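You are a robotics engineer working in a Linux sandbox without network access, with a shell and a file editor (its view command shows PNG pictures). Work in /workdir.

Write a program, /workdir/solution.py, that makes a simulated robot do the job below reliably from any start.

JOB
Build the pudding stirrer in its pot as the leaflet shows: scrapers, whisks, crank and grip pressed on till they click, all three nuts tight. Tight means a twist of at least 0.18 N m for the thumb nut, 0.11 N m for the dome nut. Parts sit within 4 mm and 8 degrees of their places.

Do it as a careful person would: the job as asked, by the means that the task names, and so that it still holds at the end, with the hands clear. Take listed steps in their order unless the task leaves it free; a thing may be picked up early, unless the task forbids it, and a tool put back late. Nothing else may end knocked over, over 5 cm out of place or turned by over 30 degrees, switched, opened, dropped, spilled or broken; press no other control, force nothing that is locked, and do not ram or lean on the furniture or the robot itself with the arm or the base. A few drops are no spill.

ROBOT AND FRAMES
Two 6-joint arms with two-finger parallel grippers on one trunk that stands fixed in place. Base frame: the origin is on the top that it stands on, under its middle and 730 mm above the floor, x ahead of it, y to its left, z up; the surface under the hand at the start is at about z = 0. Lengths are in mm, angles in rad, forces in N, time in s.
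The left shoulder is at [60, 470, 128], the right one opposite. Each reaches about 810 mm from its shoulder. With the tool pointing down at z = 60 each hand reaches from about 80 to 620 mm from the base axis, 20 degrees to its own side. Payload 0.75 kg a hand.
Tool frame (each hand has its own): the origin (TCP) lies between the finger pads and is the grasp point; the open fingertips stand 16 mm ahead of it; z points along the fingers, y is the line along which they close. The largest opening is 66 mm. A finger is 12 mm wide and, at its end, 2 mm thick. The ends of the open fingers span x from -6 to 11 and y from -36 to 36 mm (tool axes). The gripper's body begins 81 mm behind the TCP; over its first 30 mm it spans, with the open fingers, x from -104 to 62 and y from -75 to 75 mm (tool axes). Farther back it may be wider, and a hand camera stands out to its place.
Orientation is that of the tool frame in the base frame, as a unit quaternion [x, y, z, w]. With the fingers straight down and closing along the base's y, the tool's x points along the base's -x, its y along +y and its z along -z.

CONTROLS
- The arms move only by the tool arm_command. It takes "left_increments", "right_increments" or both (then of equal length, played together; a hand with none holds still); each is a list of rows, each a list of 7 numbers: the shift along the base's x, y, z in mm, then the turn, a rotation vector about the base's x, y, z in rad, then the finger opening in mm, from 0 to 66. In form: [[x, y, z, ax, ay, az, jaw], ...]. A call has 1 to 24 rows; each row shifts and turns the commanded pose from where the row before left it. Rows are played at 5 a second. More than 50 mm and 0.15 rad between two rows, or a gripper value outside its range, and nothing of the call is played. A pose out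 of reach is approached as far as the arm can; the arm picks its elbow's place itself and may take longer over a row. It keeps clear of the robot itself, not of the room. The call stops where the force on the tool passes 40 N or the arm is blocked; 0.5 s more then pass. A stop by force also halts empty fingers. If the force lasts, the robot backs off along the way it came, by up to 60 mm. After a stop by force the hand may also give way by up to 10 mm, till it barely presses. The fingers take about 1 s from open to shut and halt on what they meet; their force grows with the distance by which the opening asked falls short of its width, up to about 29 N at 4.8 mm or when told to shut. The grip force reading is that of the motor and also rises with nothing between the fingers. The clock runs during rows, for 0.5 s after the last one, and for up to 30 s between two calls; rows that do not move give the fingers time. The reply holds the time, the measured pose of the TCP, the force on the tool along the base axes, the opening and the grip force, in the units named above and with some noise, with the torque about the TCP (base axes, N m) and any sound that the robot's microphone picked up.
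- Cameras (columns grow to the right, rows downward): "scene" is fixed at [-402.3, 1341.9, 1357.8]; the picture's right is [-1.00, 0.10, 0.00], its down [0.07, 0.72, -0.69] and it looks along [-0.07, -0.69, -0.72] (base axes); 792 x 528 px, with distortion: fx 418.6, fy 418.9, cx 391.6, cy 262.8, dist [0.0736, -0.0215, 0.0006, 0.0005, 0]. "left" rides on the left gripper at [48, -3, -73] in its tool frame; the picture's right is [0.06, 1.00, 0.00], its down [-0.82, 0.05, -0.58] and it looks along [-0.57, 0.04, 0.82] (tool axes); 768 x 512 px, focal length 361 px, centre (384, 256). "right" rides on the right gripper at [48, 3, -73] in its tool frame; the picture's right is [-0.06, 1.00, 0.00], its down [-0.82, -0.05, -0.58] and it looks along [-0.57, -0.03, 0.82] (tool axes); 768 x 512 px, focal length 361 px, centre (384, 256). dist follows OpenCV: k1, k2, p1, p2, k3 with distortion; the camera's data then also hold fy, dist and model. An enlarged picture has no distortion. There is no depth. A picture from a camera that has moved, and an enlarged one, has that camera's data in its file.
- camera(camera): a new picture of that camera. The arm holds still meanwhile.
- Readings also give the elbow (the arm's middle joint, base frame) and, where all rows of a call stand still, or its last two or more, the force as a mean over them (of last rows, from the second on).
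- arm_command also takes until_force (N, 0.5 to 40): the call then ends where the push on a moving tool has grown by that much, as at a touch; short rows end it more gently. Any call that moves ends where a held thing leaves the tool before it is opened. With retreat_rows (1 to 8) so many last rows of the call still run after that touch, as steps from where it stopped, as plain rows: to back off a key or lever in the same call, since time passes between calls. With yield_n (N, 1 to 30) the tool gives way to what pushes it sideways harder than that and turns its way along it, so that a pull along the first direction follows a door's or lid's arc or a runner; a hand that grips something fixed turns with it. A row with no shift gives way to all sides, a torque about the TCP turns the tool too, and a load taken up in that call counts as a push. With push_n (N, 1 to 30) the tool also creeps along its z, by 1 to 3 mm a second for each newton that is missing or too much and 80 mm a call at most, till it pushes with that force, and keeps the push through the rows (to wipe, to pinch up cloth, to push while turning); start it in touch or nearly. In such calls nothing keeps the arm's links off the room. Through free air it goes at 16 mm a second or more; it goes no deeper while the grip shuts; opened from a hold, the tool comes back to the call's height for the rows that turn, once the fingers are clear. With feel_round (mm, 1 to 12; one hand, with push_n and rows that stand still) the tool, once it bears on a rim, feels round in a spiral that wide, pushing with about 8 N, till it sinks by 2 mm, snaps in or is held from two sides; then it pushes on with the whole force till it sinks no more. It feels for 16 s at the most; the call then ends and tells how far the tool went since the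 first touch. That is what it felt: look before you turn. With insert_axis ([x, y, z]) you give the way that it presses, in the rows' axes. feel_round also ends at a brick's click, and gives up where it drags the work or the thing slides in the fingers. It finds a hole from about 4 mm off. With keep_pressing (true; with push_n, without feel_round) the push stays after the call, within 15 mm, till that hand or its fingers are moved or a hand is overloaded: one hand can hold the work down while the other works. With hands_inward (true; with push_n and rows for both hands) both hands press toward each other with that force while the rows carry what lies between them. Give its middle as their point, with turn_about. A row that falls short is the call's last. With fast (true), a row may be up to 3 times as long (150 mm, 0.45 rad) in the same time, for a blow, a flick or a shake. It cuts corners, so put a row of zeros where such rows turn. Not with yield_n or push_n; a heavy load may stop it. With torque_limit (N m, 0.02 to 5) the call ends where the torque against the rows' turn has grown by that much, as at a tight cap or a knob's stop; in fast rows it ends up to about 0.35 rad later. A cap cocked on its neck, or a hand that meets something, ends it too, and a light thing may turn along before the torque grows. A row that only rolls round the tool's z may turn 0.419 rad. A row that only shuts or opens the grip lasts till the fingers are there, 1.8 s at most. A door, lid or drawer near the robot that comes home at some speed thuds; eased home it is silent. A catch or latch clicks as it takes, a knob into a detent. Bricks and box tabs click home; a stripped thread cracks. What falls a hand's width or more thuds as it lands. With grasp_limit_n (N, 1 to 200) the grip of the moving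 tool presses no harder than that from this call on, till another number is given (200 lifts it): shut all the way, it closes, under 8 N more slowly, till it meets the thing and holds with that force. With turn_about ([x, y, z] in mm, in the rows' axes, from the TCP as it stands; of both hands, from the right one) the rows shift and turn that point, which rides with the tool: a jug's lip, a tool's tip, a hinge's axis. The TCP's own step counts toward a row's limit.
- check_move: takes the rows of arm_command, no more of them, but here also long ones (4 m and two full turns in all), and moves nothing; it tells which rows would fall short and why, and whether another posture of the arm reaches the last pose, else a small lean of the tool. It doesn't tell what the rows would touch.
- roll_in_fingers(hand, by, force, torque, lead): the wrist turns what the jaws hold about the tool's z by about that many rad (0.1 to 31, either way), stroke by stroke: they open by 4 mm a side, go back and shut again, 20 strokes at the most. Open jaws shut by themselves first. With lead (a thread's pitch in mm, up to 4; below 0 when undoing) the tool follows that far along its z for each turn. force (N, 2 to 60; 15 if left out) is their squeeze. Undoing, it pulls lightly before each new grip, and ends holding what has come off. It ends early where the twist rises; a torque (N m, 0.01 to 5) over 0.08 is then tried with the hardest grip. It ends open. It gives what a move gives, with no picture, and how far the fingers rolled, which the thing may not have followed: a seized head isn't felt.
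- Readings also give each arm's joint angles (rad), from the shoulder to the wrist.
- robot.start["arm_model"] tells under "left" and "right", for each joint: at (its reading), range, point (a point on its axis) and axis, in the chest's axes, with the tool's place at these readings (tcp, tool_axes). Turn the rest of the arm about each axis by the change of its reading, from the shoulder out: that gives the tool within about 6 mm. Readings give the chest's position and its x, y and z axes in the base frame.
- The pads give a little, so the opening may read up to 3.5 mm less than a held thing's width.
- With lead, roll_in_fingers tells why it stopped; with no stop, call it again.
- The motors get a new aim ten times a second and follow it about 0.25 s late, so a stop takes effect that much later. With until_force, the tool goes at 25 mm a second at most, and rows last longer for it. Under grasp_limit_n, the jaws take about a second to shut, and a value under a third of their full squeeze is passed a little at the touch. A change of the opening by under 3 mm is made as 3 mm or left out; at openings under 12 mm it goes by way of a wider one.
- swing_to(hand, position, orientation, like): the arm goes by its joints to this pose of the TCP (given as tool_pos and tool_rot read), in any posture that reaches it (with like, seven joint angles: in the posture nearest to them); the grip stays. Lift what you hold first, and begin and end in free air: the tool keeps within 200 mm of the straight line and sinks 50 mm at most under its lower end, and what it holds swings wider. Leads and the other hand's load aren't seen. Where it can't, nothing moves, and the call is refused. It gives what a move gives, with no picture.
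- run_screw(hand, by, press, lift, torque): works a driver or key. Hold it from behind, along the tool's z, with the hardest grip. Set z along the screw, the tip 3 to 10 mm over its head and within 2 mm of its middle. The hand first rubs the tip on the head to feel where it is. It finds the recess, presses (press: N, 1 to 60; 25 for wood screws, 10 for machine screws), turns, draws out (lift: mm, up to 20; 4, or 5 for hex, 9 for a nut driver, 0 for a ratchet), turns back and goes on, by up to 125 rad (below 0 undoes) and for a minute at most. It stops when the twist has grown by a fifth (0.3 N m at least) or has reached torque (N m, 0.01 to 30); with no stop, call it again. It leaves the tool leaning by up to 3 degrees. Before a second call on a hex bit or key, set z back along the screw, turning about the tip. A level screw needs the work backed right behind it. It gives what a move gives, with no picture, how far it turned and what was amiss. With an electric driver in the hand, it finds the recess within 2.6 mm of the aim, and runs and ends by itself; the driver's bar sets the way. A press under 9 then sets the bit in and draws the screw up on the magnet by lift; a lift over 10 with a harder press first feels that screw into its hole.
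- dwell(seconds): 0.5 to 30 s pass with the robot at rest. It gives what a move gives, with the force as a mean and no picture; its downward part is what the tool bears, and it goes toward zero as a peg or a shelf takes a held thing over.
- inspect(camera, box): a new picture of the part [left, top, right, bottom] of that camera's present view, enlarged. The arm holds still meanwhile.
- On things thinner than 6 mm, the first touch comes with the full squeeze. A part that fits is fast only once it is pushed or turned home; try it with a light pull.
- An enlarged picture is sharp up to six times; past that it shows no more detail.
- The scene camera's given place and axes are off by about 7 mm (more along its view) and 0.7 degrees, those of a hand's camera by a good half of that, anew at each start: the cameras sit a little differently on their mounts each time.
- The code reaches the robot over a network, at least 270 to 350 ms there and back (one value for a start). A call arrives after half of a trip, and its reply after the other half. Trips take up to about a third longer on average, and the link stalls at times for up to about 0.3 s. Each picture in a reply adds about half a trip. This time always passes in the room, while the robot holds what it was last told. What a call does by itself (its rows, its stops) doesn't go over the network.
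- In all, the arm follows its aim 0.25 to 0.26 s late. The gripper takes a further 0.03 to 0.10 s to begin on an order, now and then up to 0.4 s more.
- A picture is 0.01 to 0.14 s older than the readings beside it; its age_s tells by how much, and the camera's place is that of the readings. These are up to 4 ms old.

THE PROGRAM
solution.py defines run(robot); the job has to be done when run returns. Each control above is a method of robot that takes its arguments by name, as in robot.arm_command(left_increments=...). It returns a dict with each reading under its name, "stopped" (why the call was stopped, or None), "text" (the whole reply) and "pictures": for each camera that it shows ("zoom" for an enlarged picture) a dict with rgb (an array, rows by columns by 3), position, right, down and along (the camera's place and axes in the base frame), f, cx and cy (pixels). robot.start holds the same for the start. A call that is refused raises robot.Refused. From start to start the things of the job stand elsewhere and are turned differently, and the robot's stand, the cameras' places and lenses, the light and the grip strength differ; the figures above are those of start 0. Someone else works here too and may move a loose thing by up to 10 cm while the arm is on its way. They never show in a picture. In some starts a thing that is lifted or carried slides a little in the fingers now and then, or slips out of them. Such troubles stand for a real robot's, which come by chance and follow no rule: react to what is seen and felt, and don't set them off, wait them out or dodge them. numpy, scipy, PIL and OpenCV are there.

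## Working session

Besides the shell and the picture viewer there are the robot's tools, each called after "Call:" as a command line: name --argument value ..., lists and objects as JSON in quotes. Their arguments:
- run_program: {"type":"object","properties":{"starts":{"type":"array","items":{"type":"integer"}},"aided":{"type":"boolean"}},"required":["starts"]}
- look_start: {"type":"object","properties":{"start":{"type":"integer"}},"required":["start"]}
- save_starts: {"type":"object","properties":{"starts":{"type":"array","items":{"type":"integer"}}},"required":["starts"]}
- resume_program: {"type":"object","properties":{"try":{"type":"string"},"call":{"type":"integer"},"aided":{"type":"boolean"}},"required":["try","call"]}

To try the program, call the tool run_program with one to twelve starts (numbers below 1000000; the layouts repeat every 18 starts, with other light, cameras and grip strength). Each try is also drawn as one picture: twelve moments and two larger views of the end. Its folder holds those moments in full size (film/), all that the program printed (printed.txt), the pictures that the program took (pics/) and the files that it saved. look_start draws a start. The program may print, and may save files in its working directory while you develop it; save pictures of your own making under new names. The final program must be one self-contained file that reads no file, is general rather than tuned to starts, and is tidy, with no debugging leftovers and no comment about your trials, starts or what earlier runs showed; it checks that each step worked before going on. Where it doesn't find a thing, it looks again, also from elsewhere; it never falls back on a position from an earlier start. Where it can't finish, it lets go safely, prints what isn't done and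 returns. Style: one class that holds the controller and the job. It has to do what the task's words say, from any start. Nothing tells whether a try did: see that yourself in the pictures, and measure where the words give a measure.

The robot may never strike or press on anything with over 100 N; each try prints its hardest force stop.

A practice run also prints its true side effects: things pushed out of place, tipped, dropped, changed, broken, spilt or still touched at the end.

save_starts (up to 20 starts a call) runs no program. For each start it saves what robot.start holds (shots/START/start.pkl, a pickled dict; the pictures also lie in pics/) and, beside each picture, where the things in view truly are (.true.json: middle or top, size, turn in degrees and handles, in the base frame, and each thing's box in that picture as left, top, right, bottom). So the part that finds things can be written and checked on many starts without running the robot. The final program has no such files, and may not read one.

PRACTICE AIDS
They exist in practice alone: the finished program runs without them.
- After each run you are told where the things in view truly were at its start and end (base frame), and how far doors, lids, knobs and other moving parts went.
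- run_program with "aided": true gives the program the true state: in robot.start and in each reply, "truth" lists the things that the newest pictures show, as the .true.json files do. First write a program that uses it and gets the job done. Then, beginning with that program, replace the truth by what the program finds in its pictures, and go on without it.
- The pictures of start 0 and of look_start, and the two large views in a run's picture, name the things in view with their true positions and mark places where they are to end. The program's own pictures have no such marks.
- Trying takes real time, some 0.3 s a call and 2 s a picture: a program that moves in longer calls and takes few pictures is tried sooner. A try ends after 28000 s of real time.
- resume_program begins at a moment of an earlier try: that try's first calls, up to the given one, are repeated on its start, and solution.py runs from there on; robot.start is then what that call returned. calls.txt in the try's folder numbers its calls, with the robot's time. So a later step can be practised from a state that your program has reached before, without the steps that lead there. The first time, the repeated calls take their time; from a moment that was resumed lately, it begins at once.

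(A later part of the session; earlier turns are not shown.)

```bash
cd /workdir && ls && wc -l src/* dev/*.py && cat build.py
```

```text
build.py
dev
pics
runs
shots
showtrue.py
solution.py
src
start0
   176 src/00_geometry.py
   113 src/10_calibration.py
   110 src/20_shapes.py
   161 src/25_parts.py
    98 src/30_fitting.py
   170 src/35_finding.py
   248 src/50_controller.py
    99 src/55_travel.py
    75 src/60_measuring.py
    42 src/62_finding.py
   224 src/65_handling.py
   239 src/70_assembly.py
   119 src/90_job.py
    46 dev/base.py
   138 dev/devlog.py
    17 dev/evalp.py
     2 dev/full.py
    29 dev/kin.py
    28 dev/m1.py
    10 dev/m2.py
    28 dev/m3.py
    20 dev/m4.py
    20 dev/m5.py
    36 dev/m6.py
    56 dev/meas.py
    28 dev/off.py
    11 dev/per.py
    12 dev/plot.py
    43 dev/r1.py
    25 dev/r2.py
    12 dev/r3.py
    36 dev/r4.py
    33 dev/r5.py
    17 dev/r6.py
    12 dev/r7.py
    84 dev/sfm.py
  1701 dev/sol.py
     4 dev/surv.py
     4 dev/t1.py
     5 dev/t10.py
    18 dev/t11.py
    12 dev/t12.py
     6 dev/t13.py
     8 dev/t14.py
    21 dev/t15.py
     4 dev/t16.py
    20 dev/t17.py
    25 dev/t18.py
    14 dev/t19.py
    28 dev/t2.py
    12 dev/t20.py
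    18 dev/t21.py
     7 dev/t22.py
    17 dev/t23.py
    27 dev/t24.py
    15 dev/t25.py
    46 dev/t3.py
     7 dev/t4.py
    28 dev/t5.py
    10 dev/t5x.py
    32 dev/t6.py
    36 dev/t7.py
     8 dev/t8.py
    23 dev/t9.py
    59 dev/tools.py
    10 dev/trace.py
  4842 total
"""usage: build.py [dev script ...] [ck=runs/NNN_startS/ck_name.pkl] -> solution.py (src/*.py, then dev scripts appended)"""
import glob,sys,base64,zlib,re,os
s=''.join(open(f).read() for f in sorted(glob.glob('/workdir/src/*.py')))
open('/workdir/dev/sol.py','w').write(s)
if len(sys.argv)>1:
    s+='\n\n'+open('/workdir/dev/devlog.py').read(); blob=None; n0=0
    for f in sys.argv[1:]:
        if f.startswith('ck='):
            f=f[3:]; blob=base64.b64encode(zlib.compress(open(f,'rb').read())).decode()
            name=os.path.basename(f)[3:-4]
            n0=int(re.findall(r'CHECKPOINT %s call (\d+)'%re.escape(name),open(os.path.dirname(f)+'/out.txt').read())[-1]); print('resume',os.path.dirname(f),'call',n0)
        else: s+='\n\n'+open(f).read()
    s+=f'\nBLOB={blob!r}\nN0={n0}\n'
compile(s,'solution.py','exec')
open('/workdir/solution.py','w').write(s)
```

```bash
cd /workdir && cat src/00_geometry.py src/20_shapes.py src/25_parts.py
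```

```text
"""Builds the pudding stirrer in its pot with two soft arms and their hand cameras.

The arms are first calibrated against the printed leaflet. Parts are then found and
measured by fitting their outlines to pictures, stood upright where they lie otherwise,
and fitted in the leaflet's order. Every step is checked before the next one begins.
Lengths are in mm, angles in rad; a pose is a 4 x 4 matrix in the base frame.
"""
import re
from dataclasses import dataclass
from functools import lru_cache
from itertools import combinations, product
from types import SimpleNamespace

import cv2
import numpy as np
from scipy import ndimage
from scipy.optimize import least_squares
from scipy.spatial.transform import Rotation

# ---------------------------------------------------------------- poses

X, Y, Z = np.eye(3)


def pose(position=(0, 0, 0), rotation=None):
    matrix = np.eye(4)
    matrix[:3, 3] = position
    if rotation is not None:
        matrix[:3, :3] = rotation
    return matrix


def shift(x=0.0, y=0.0, z=0.0):
    return pose((x, y, z))


def turn(vector):
    """The pose that turns about the origin by a rotation vector."""
    return pose(rotation=cv2.Rodrigues(np.asarray(vector, float))[0])


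def nudge(step):
    """The pose for three shifts followed by three turns."""
    return pose(step[:3], cv2.Rodrigues(np.asarray(step[3:], float))[0])


def inverse(matrix):
    rotation = matrix[:3, :3].T
    return pose(-rotation @ matrix[:3, 3], rotation)


def apply(matrix, points):
    return np.asarray(points, float) @ matrix[:3, :3].T + matrix[:3, 3]


def rotation_between(first, second):
    """The rotation vector, in base axes, that leads from one pose to the other."""
    return Rotation.from_matrix(second[:3, :3] @ first[:3, :3].T).as_rotvec()


def norm(vectors):
    return np.linalg.norm(vectors, axis=-1)


def unit(vectors):
    vectors = np.asarray(vectors, float)
    return vectors / np.maximum(norm(vectors), 1e-9)[..., None]


def wrap(angle, period=2 * np.pi):
    return (angle + period / 2) % period - period / 2


def heading(vector):
    return np.arctan2(vector[1], vector[0])


def angle_between(first, second):
    return np.arccos(np.clip(unit(first) @ unit(second), -1, 1))


def swing(first, second):
    """The least turn that takes one direction into another."""
    return turn(unit(np.cross(first, second)) * angle_between(first, second))


def about(point, motion):
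    """A turn about a point instead of the origin."""
    return pose(point) @ motion @ pose(-np.asarray(point))


def level(angle):
    """The level unit vector with this heading."""
    return np.array([np.cos(angle), np.sin(angle), 0.0])


def tool_pose(position, yaw, lean=0.0):
    """A tool that points down, its camera looking toward yaw; lean lifts the fingers that way."""
    return pose(position) @ turn(yaw * Z) @ turn((np.pi - lean) * Y)


# ---------------------------------------------------------------- arms

HANDS = ("left", "right")
OTHER = {"left": "right", "right": "left"}
ELBOW_SET, UPPER_ARM, FOREARM, HAND_LENGTH = 59.55, 300.0, 300.0, 199.8
JOINT_LOW = np.array([-2.9, -1.7, 0.45, -2.8, 0.25, -2.93])
JOINT_HIGH = np.array([2.9, 1.14, 2.75, 2.8, 2.1, 2.93])
FRICTION_BAND = np.array([2.5, 12.0, 6.0, 2.5, 3.0, 2.5]) / 1000
JOINT_STIFFNESS = np.array([250, 480, 420, 100, 100, 20]) * 1000.0
PITCH_JOINTS = np.array([0, 1, 1, 0, 1, 0])
STROKE = np.array([8, 14, 18, -14, -24, 14]) / 1000
JOINT_STEP = np.array([0.08, 0.07, 0.09, 0.14, 0.14, 0.14])
OPEN = 66.0
PICTURE, FOCAL = np.array([768, 512]), 361.4


def chain(side, joints):
    """The tool's pose from the shoulder, and each joint's point and axis."""
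    links = ((0, 0, 0), (0, 0, 0), (ELBOW_SET, 0, UPPER_ARM), (0, 0, FOREARM), (0, 0, 0), (0, 0, 0))
    axes = (-side * Z, Y, Y, -side * Z, Y, -side * Z)
    frame, lines = np.eye(4), []
    for link, axis, angle in zip(links, axes, joints):
        frame = frame @ nudge((*link, *axis * angle))
        lines.append((frame[:3, 3], frame[:3, :3] @ axis))
    return frame @ shift(z=HAND_LENGTH), np.array(lines)


def jacobian(side, joints, point=None):
    """How a point that rides on the tool shifts, and how the tool turns, with each joint."""
    tool, lines = chain(side, joints)
    point = tool[:3, 3] if point is None else apply(tool, point)
    return np.vstack([np.cross(lines[:, 1], point - lines[:, 0]).T, lines[:, 1].T])


def solve_chain(side, tool):
    """The elbow-up joint angles for a tool pose from the shoulder; None beyond reach."""
    wrist = tool[:3, 3] - HAND_LENGTH * tool[:3, 2]
    reach, upper, bend = norm(wrist), np.hypot(ELBOW_SET, UPPER_ARM), np.arctan2(ELBOW_SET, UPPER_ARM)
    cosine = (reach ** 2 - upper ** 2 - FOREARM ** 2) / (2 * upper * FOREARM)
    if abs(cosine) > 1:
        return None
    elbow = np.arccos(cosine)
    shoulder = (np.arctan2(norm(wrist[:2]), wrist[2]) - bend
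                - np.arctan2(FOREARM * np.sin(elbow), upper + FOREARM * cosine))
    waist = heading(wrist)
    rest = (turn(waist * Z) @ turn((shoulder + elbow + bend) * Y))[:3, :3].T @ tool[:3, :3]
    return np.array([-side * waist, shoulder, elbow + bend, -side * heading(rest[:, 2]),
                     np.arccos(np.clip(rest[2, 2], -1, 1)), -side * np.arctan2(rest[2, 1], -rest[2, 0])])


def true_tool(arm, joints):
    """Where the tool really is when the motors read these angles."""
    return arm.base @ chain(arm.side, joints + arm.offset)[0]


def read_tool(arm, joints):
    """Where the robot takes the tool to be when the motors read these angles."""
    return arm.shoulder @ chain(arm.side, joints)[0]


def joints_for(arm, tool):
    """The motor angles that really put the tool at a pose; None outside the joints' ranges."""
    joints = solve_chain(arm.side, inverse(arm.base) @ tool)
    if joints is None:
        return None
    both = np.array([joints, joints - arm.offset])
    return both[1] if (both > JOINT_LOW).all() and (both < JOINT_HIGH).all() else None


def strain(joints):
    """How awkward a posture is: it grows near full stretch and near the joints' limits."""
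    near = np.minimum(joints - JOINT_LOW, JOINT_HIGH - joints)
    return (np.maximum(1 - near / (0.5, 0.3, 0.55, 0.6, 0.15, 0.7), 0) ** 2).sum() * 3 + 0.05 * abs(joints[5])


# ---------------------------------------------------------------- shapes

def circle(radius, height, at=(0, 0), count=None):
    angles = np.linspace(0, 2 * np.pi, count or int(np.clip(4 * radius, 16, 96)), endpoint=False)
    return np.c_[at[0] + radius * np.cos(angles), at[1] + radius * np.sin(angles), np.full(len(angles), height)]


def oblong(length, width, height, corner=0.0, at=(0, 0)):
    """The outline of a level rectangle, with rounded corners where a radius is given."""
    arc = np.linspace(0, np.pi / 2, 5) if corner else [0.0]
    return np.array([np.array([at[0] + x * (length / 2 - corner), at[1] + y * (width / 2 - corner), height])
                     + corner * level(angle + quarter * np.pi / 2)
                     for quarter, (x, y) in enumerate(((1, 1), (-1, 1), (-1, -1), (1, -1))) for angle in arc])


def solid(*rings, drawn=True):
    """A convex solid from level outlines, lowest first: its planes, and its edges with their two faces."""
    rings = np.array(rings, float)
    following = np.roll(rings, -1, 1)
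    sides = unit(np.cross((following - rings)[:-1] + (following - rings)[1:], rings[1:] - rings[:-1]))
    faces = np.concatenate([np.broadcast_to(-Z, sides[:1].shape), sides, np.broadcast_to(Z, sides[:1].shape)])
    edges = np.concatenate([np.stack([rings, following, faces[:-1], faces[1:]], 2),
                            np.stack([rings[:-1], rings[1:], np.roll(sides, 1, 1), sides], 2)]).reshape(-1, 4, 3)
    normals = np.vstack([-Z, Z, sides.reshape(-1, 3)])
    planes = np.c_[normals, (normals @ rings.reshape(-1, 3).T).max(1)]
    return SimpleNamespace(planes=[planes], edges=edges if drawn else edges[:0], corners=rings.reshape(-1, 3))


def lathe(*profile, at=(0, 0), drawn=True):
    """A round solid from pairs of radius and height."""
    count = len(circle(max(radius for radius, _ in profile), 0))
    return solid(*[circle(radius, height, at, count) for radius, height in profile], drawn=drawn)


def block(length, width, low, high, corner=0.0, at=(0, 0), bevel=0.0, drawn=True):
    """A box; with a bevel, its upper and lower edges are rounded."""
    steps = [(bevel * (1 - np.sin(angle)), bevel * (1 - np.cos(angle))) for angle in np.linspace(0, np.pi / 2, 5)]
    steps = steps if bevel else [(0, 0)]
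    levels = [(inset, low + rise) for inset, rise in steps] + [(inset, high - rise) for inset, rise in steps[::-1]]
    return solid(*[oblong(length - 2 * inset, width - 2 * inset, height, corner and max(corner - inset, 0.05), at)
                   for inset, height in levels], drawn=drawn)


def mark(outline, normal):
    """A closed line on a face, such as the mouth of a hole."""
    outline = np.array(outline, float)
    normals = np.broadcast_to(normal, outline.shape)
    return SimpleNamespace(planes=[], corners=outline,
                           edges=np.stack([outline, np.roll(outline, -1, 0), normals, normals], 1))


def shape(*pieces, spacing=1.5):
    """Solids and marks joined into one body, with points spread along all edges."""
    edges = np.concatenate([piece.edges for piece in pieces])
    lengths = norm(edges[:, 1] - edges[:, 0])
    counts = np.maximum(np.round(lengths / spacing), 1).astype(int)
    owner = np.repeat(np.arange(len(edges)), counts)
    share = (np.arange(len(owner)) - (np.cumsum(counts) - counts)[owner] + 0.5) / counts[owner]
    start, end, normals = edges[owner, 0], edges[owner, 1], edges[owner, 2:]
    bend = (normals[:, 0] * normals[:, 1]).sum(1)
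    planes = [planes for piece in pieces for planes in piece.planes]
    corners = np.vstack([piece.corners for piece in pieces])
    middle, points = (corners.min(0) + corners.max(0)) / 2, start + share[:, None] * (end - start)
    hull = points[np.unique(np.round(points / (2 * spacing)), axis=0, return_index=True)[1]]
    return SimpleNamespace(points=points, tangents=unit(end - start), normals=normals, hull=hull,
                           low=corners.min(0), high=corners.max(0),
                           lengths=(lengths / counts)[owner], sharp=(bend < 0.89) | (bend > 1 - 1e-9),
                           planes=np.vstack(planes), firsts=np.cumsum([0] + [len(each) for each in planes[:-1]]),
                           corners=corners, middle=middle, radius=norm(corners - middle).max(),
                           edges=edges, owner=owner, share=share)


def moved(body, place):
    """A body as a piece of a larger shape, in which it lies at this place."""
    rotation = place[:3, :3].T
    normals = body.planes[:, :3] @ rotation
    planes = np.c_[normals, body.planes[:, 3] + normals @ place[:3, 3]]
    return SimpleNamespace(planes=np.split(planes, body.firsts[1:]), corners=apply(place, body.corners),
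                           edges=np.concatenate([apply(place, body.edges[:, :2]), body.edges[:, 2:] @ rotation], 1))


def depth_inside(body, points):
    """How deep points, given in the body's own frame, lie inside it; below 0 they are outside."""
    beyond = points @ body.planes[:, :3].T - body.planes[:, 3]
    return -np.maximum.reduceat(beyond, body.firsts, 1).min(1)


def hidden_by(body, points, eye):
    """Which points the body hides from an eye; all in the body's own frame."""
    normals = body.planes[:, :3].astype(np.float32).T
    beyond = points.astype(np.float32) @ normals - (body.planes[:, 3] - 0.05).astype(np.float32)
    slope = (eye - points).astype(np.float32) @ normals
    crossing = -beyond / np.where(np.abs(slope) < 1e-6, np.float32(1e-6), slope)
    enters = np.maximum.reduceat(np.where(slope <= -1e-6, crossing, 0), body.firsts, 1)
    leaves = np.minimum.reduceat(np.where(slope > -1e-6, crossing, 1), body.firsts, 1)
    return (np.maximum(enters, 0) < np.minimum(leaves, 1)).any(1)


def clearance(body, place, others, enough=30.0):
    """About how far a placed body keeps from other placed bodies; below 0 they overlap."""
    least = enough
    for other, there in others:
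        for first, second, into in ((body, other, inverse(there) @ place), (other, body, inverse(place) @ there)):
            points = apply(into, first.hull)
            points = points[((points > second.low - least - 1) & (points < second.high + least + 1)).all(1)]
            if len(points):
                least = min(least, -depth_inside(second, points).max())
    return least


# ---------------------------------------------------------------- the parts, each in its own frame
# The origin lies under the middle of the part's hole or axis, and z is up as it is fitted.

RIM, STUD, TANG, PIN, CRANK_PIN, KNOB, HUB = 80.0, 103.5, 60.0, 46.0, 59.0, 47.5, 13.3
ENDS = (1, -1)
CLICKING = ("scraper", "whisk", "crank", "grip")
YAWS, PITCHES = np.arange(24) * np.pi / 12, (0, 0.2, -0.2, 0.45, -0.45)


def peg(radius, low, high, at=(0, 0), chamfer=1.0):
    return lathe((radius, low), (radius, high - chamfer), (radius - chamfer, high), at=at)


def segment(radius, chord, height):
    angles = np.linspace(np.arcsin(chord / radius), np.pi - np.arcsin(chord / radius), 13)
    return np.c_[radius * np.cos(angles), radius * np.sin(angles), np.full(13, height)]


def pot_pieces():
    yield from (mark(circle(radius, height), Z) for radius, height in ((81.5, RIM), (84.6, RIM), (85.5, 78.7)))
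    for first, second in zip(circle(1, 0, count=24), np.roll(circle(1, 0, count=24), -1, 0)):
        stave = np.array([82.5 * first, 84.5 * first, 84.5 * second, 82.5 * second])
        yield solid(stave, stave + 79.5 * Z, drawn=False)
    for end in ENDS:
        yield block(40, 39.5, 75.5, RIM, at=(102 * end, 0))
        yield block(13.4, 47, 68.5, 79.8, 3, (128.7 * end, 0), 2.9)
        yield peg(3, RIM, 103, (STUD * end, 0))


def paddle_pieces():
    yield from (block(153.4, 14, 0, 5), block(14, 153.4, 0, 5), peg(4.9, 70.5, 110.3, chamfer=0.6), peg(4, 110, 122.3))
    yield lathe((7.95, 5), (7.95, 66.5), (7.2, 69), (5.5, 70.5))
    for end in ENDS:
        yield block(14, 3.8, 5, 27, at=(TANG * end, 0))
        yield peg(2.95, 5, 23.5, (0, PIN * end))


WHISK_ENDS = (lathe((8, 0), (8.45, 0.5), (8.45, 20)), peg(7.5, 48, 62, chamfer=2))
BODIES = {
    "pot": shape(*pot_pieces(), spacing=2.5),
    "paddle": shape(*paddle_pieces(), spacing=2),
    "scraper": shape(block(29.8, 13.3, 0, 24, 2), block(29.8, 13.3, 24, 54.9, 2.05, bevel=2), block(34, 1.8, 2.5, 52.5),
                     mark(oblong(15, 4.8, 0), -Z)),
    "whisk": shape(*WHISK_ENDS, mark(circle(3.5, 20), Z), mark(circle(4.3, 0), -Z)),
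    "bridge": shape(block(240, 32, 0, 12, 6), mark(circle(11.1, 12), Z),
                    *[mark(circle(4.3, 12, (STUD * end, 0)), Z) for end in ENDS], spacing=2),
    "bush": shape(lathe((8.65, 0), (9.85, 1.2), (9.85, 11)), lathe((16, 11), (16, 20.6), (15.6, 21)),
                  mark(circle(5.55, 21), Z), mark(circle(5.55, 1), -Z)),
    "thumb nut": shape(lathe((13.3, 0), (13.3, 13.9)), mark(circle(3.3, 13.9), Z), mark(circle(3.3, 0), -Z)),
    "lid": shape(solid(segment(86.3, 18, 5.5), segment(86.3, 18, 7.4)), solid(segment(79, 19, 0), segment(79, 19, 5.5)),
                 lathe((8.3, 7.4), (8.3, 11.2), at=(0, KNOB)), peg(11, 11.2, 23.5, (0, KNOB), 2.1), spacing=2),
    "crank": shape(lathe((12, 0), (12, HUB)), mark(circle(5.4, HUB), Z), block(63, 16, 0, 7.8, 6.5, (36.5, 0), 0.8),
                   peg(4, 7.8, 33.9, (CRANK_PIN, 0), 1.2)),
    "dome nut": shape(lathe((12.8, 0), (12.8, 13), (11, 17), (7.5, 18.9), (3.5, 19.8), (0.3, 20)),
                      mark(circle(5.3, 0), -Z), mark(circle(4.3, 1), -Z)),
    "grip": shape(lathe((11, 0), (11, 27.2)), lathe((11, 27.2), (13.5, 33.5), (12, 40.8), (5.9, 43.8)),
                  mark(circle(5.3, 0), -Z)),
}


BULKS = dict(BODIES, whisk=shape(*WHISK_ENDS, lathe((8.5, 17), (15, 26), (17.4, 35), (15, 44), (8.5, 52))))
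POT_ROOM = shape(lathe((86, 0), (86, RIM)), block(272, 48, 66, 103), spacing=5)

# width: between the pads, held from above. top, side, bottom: the height on the part that the pads' middle takes
# when the fingers come from there. clear: how far over its seat it is carried. entry: how far over its seat it meets
# its peg or rim. symmetry: 0 for a round part.
KINDS = {name: SimpleNamespace(width=width, top=top, side=side, bottom=bottom, clear=clear, entry=entry, symmetry=symmetry)
         for name, width, top, side, bottom, clear, entry, symmetry in (
             ("pot", None, None, None, None, None, None, 2),
             ("paddle", 10, 85, None, None, 105, 79, 2),
             ("scraper", 13, 40, 13, 8, 78, 22, 2),
             ("whisk", 15, 57.5, 9, 8, 78, 18.5, 0),
             ("bridge", 32, 6.5, None, None, 66, 47, 2),
             ("bush", 32, 16.8, 16, 3.5, 62, 46, 0),
             ("thumb nut", 27, 7.5, 7, 6, 35, 11, 0),
             ("lid", 22, 16, None, None, 62, 12, 1),
             ("crank", 24, 7.5, None, None, 45, 25, 1),
             ("dome nut", 26, 7.5, 7, 4, 35, 12, 0),
             ("grip", 27, 33, 9, 6, 48, 26, 0))}

# count: how many there are. tilts: in degrees, at which it can lie. floors: the heights at which it may be found.
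# tint: what its red, green and blue are weighed by, so that it comes out at about 1 against its surroundings.
PLAIN, GREY, BLACK, WHITE = (0, 0, 0), (-0.8, 0, 1.3), (-0.7, -1.3, 1.3), (-0.8, 0, 1.5)
RED, BRASS, BEECH = (1.2, -1.2, 0), (0, 1.6, -1.6), (0, 7.6, -5.9)
LOOKS = {name: SimpleNamespace(count=count, tilts=tilts, floors=floors, tint=np.float32(tint))
         for name, count, tilts, floors, tint in (
             ("pot", 1, [0], [0], PLAIN),
             ("paddle", 1, [0], [0, 10], GREY),
             ("bridge", 1, [0], [0, 10, 18], PLAIN),
             ("lid", 2, [0], [0, 10], PLAIN),
             ("crank", 1, [0], [0, 10], GREY),
             ("scraper", 2, [0, 90], [0, 10], RED),
             ("thumb nut", 2, [0, 90], [0, 10], BRASS),
             ("bush", 1, [0, 90, 180], [0, 10], WHITE),
             ("dome nut", 1, [0, 90, 180], [0, 10], BLACK),
             ("whisk", 2, [0, 90], [0, 10], BLACK),
             ("grip", 1, [0, 86], [0, 10], BEECH))}


def holds(kind, way, pitch=0.0):
    """Tool poses on a part, in its frame, with the fingers coming from its top, side or bottom."""
    sizes = KINDS[kind]
    if getattr(sizes, way) is None:
        return []
    pad = (0, KNOB * (kind == "lid"), getattr(sizes, way))
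    if kind in ("scraper", "bridge", "crank"):
        yaws = np.array([0, np.pi]) + np.pi / 2 * (way == "side")
    else:
        yaws = YAWS
    leans = {"top": [0], "side": [np.pi / 2, -np.pi / 2], "bottom": [np.pi]}[way]
    on_tool = PAD * (0, 0, 1) if way == "top" and kind.endswith("nut") else PAD
    return [tool_pose(pad, yaw, lean + pitch) @ pose(-on_tool) for yaw in yaws for lean in leans]


def turned(kind, seats):
    """Seats, each in all the turns that look alike for this kind of part."""
    count = KINDS[kind].symmetry or 16
    return [seat @ turn(2 * np.pi * k / count * Z) for seat in seats for k in range(count)]


def squeezed(kind, hold):
    """A part's pose on the tool once the pads have turned it square to them and drawn it to their middle."""
    if kind in ("scraper", "bridge"):
        face = max(hold[:3, :2].T, key=lambda axis: abs(axis[1]))
        hold = about(PAD, swing(face, np.sign(face[1]) * Y)) @ hold
    else:
        hold = about(PAD, swing(hold[:3, 2], hold[:3, 2] * (1, 0, 1))) @ hold
    return shift(y=-apply(hold, (0, KNOB * (kind == "lid"), 0))[1]) @ hold


def span_between(kind, hold, depth=18.0):
    """How wide a part is between the pads, down to some depth, given its pose on the tool."""
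    points = apply(hold, BULKS[kind].points)
    near = (np.abs(points - (PAD[0], 0, depth - 16)) < (9, OPEN / 2, 16)).all(1)
    return 2 * np.abs(points[near, 1]).max() if near.any() else 0.0


# ---------------------------------------------------------------- the gripper, in the tool's frame

PAD, TIP, PAD_GIVE = np.array([4.5, 0.0, 11.0]), np.array([5.5, 0.0, 16.0]), 1.3
NUT_DEPTH = 19.5
FINGER = ((-72, -20, 20, 7.5, 28), (-50, -28.5, 29.5, 6.9, 28), (-20, -16, 19, 3.8, 21), (0, -7, 13, 1.7, 10.5),
          (16, 0, 10, 0, 2))


@lru_cache(maxsize=None)
def fingers(opening):
    """The two fingers and their rail."""
    pair = [solid(*[oblong(x1 - x0, y1 - y0, z, at=((x0 + x1) / 2, end * (opening + y0 + y1) / 2))
                    for z, x0, x1, y0, y1 in FINGER]) for end in ENDS]
    return shape(*pair, block(42, 152, -102, -72))


HOUSING = shape(block(70, 152, -103, -90), block(42, 20, -93, -71, at=(41, 0)), block(80, 66, -235, -100, at=(-5, 0)),
                solid(oblong(76, 56, -137, at=(-75, 0)), oblong(76, 56, -112, at=(-75, 0)), oblong(14, 56, -92, at=(-99, 0))),
                spacing=3)
ROLLING_HAND = shape(lathe((56, -72), (56, -50), (22, 16)), lathe((84, -103), (84, -71)), lathe((118, -137), (118, -92)),
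                     lathe((58, -235), (58, -137)), spacing=4)
ARM_LINK = shape(block(70, 80, -30, FOREARM), spacing=8)
```

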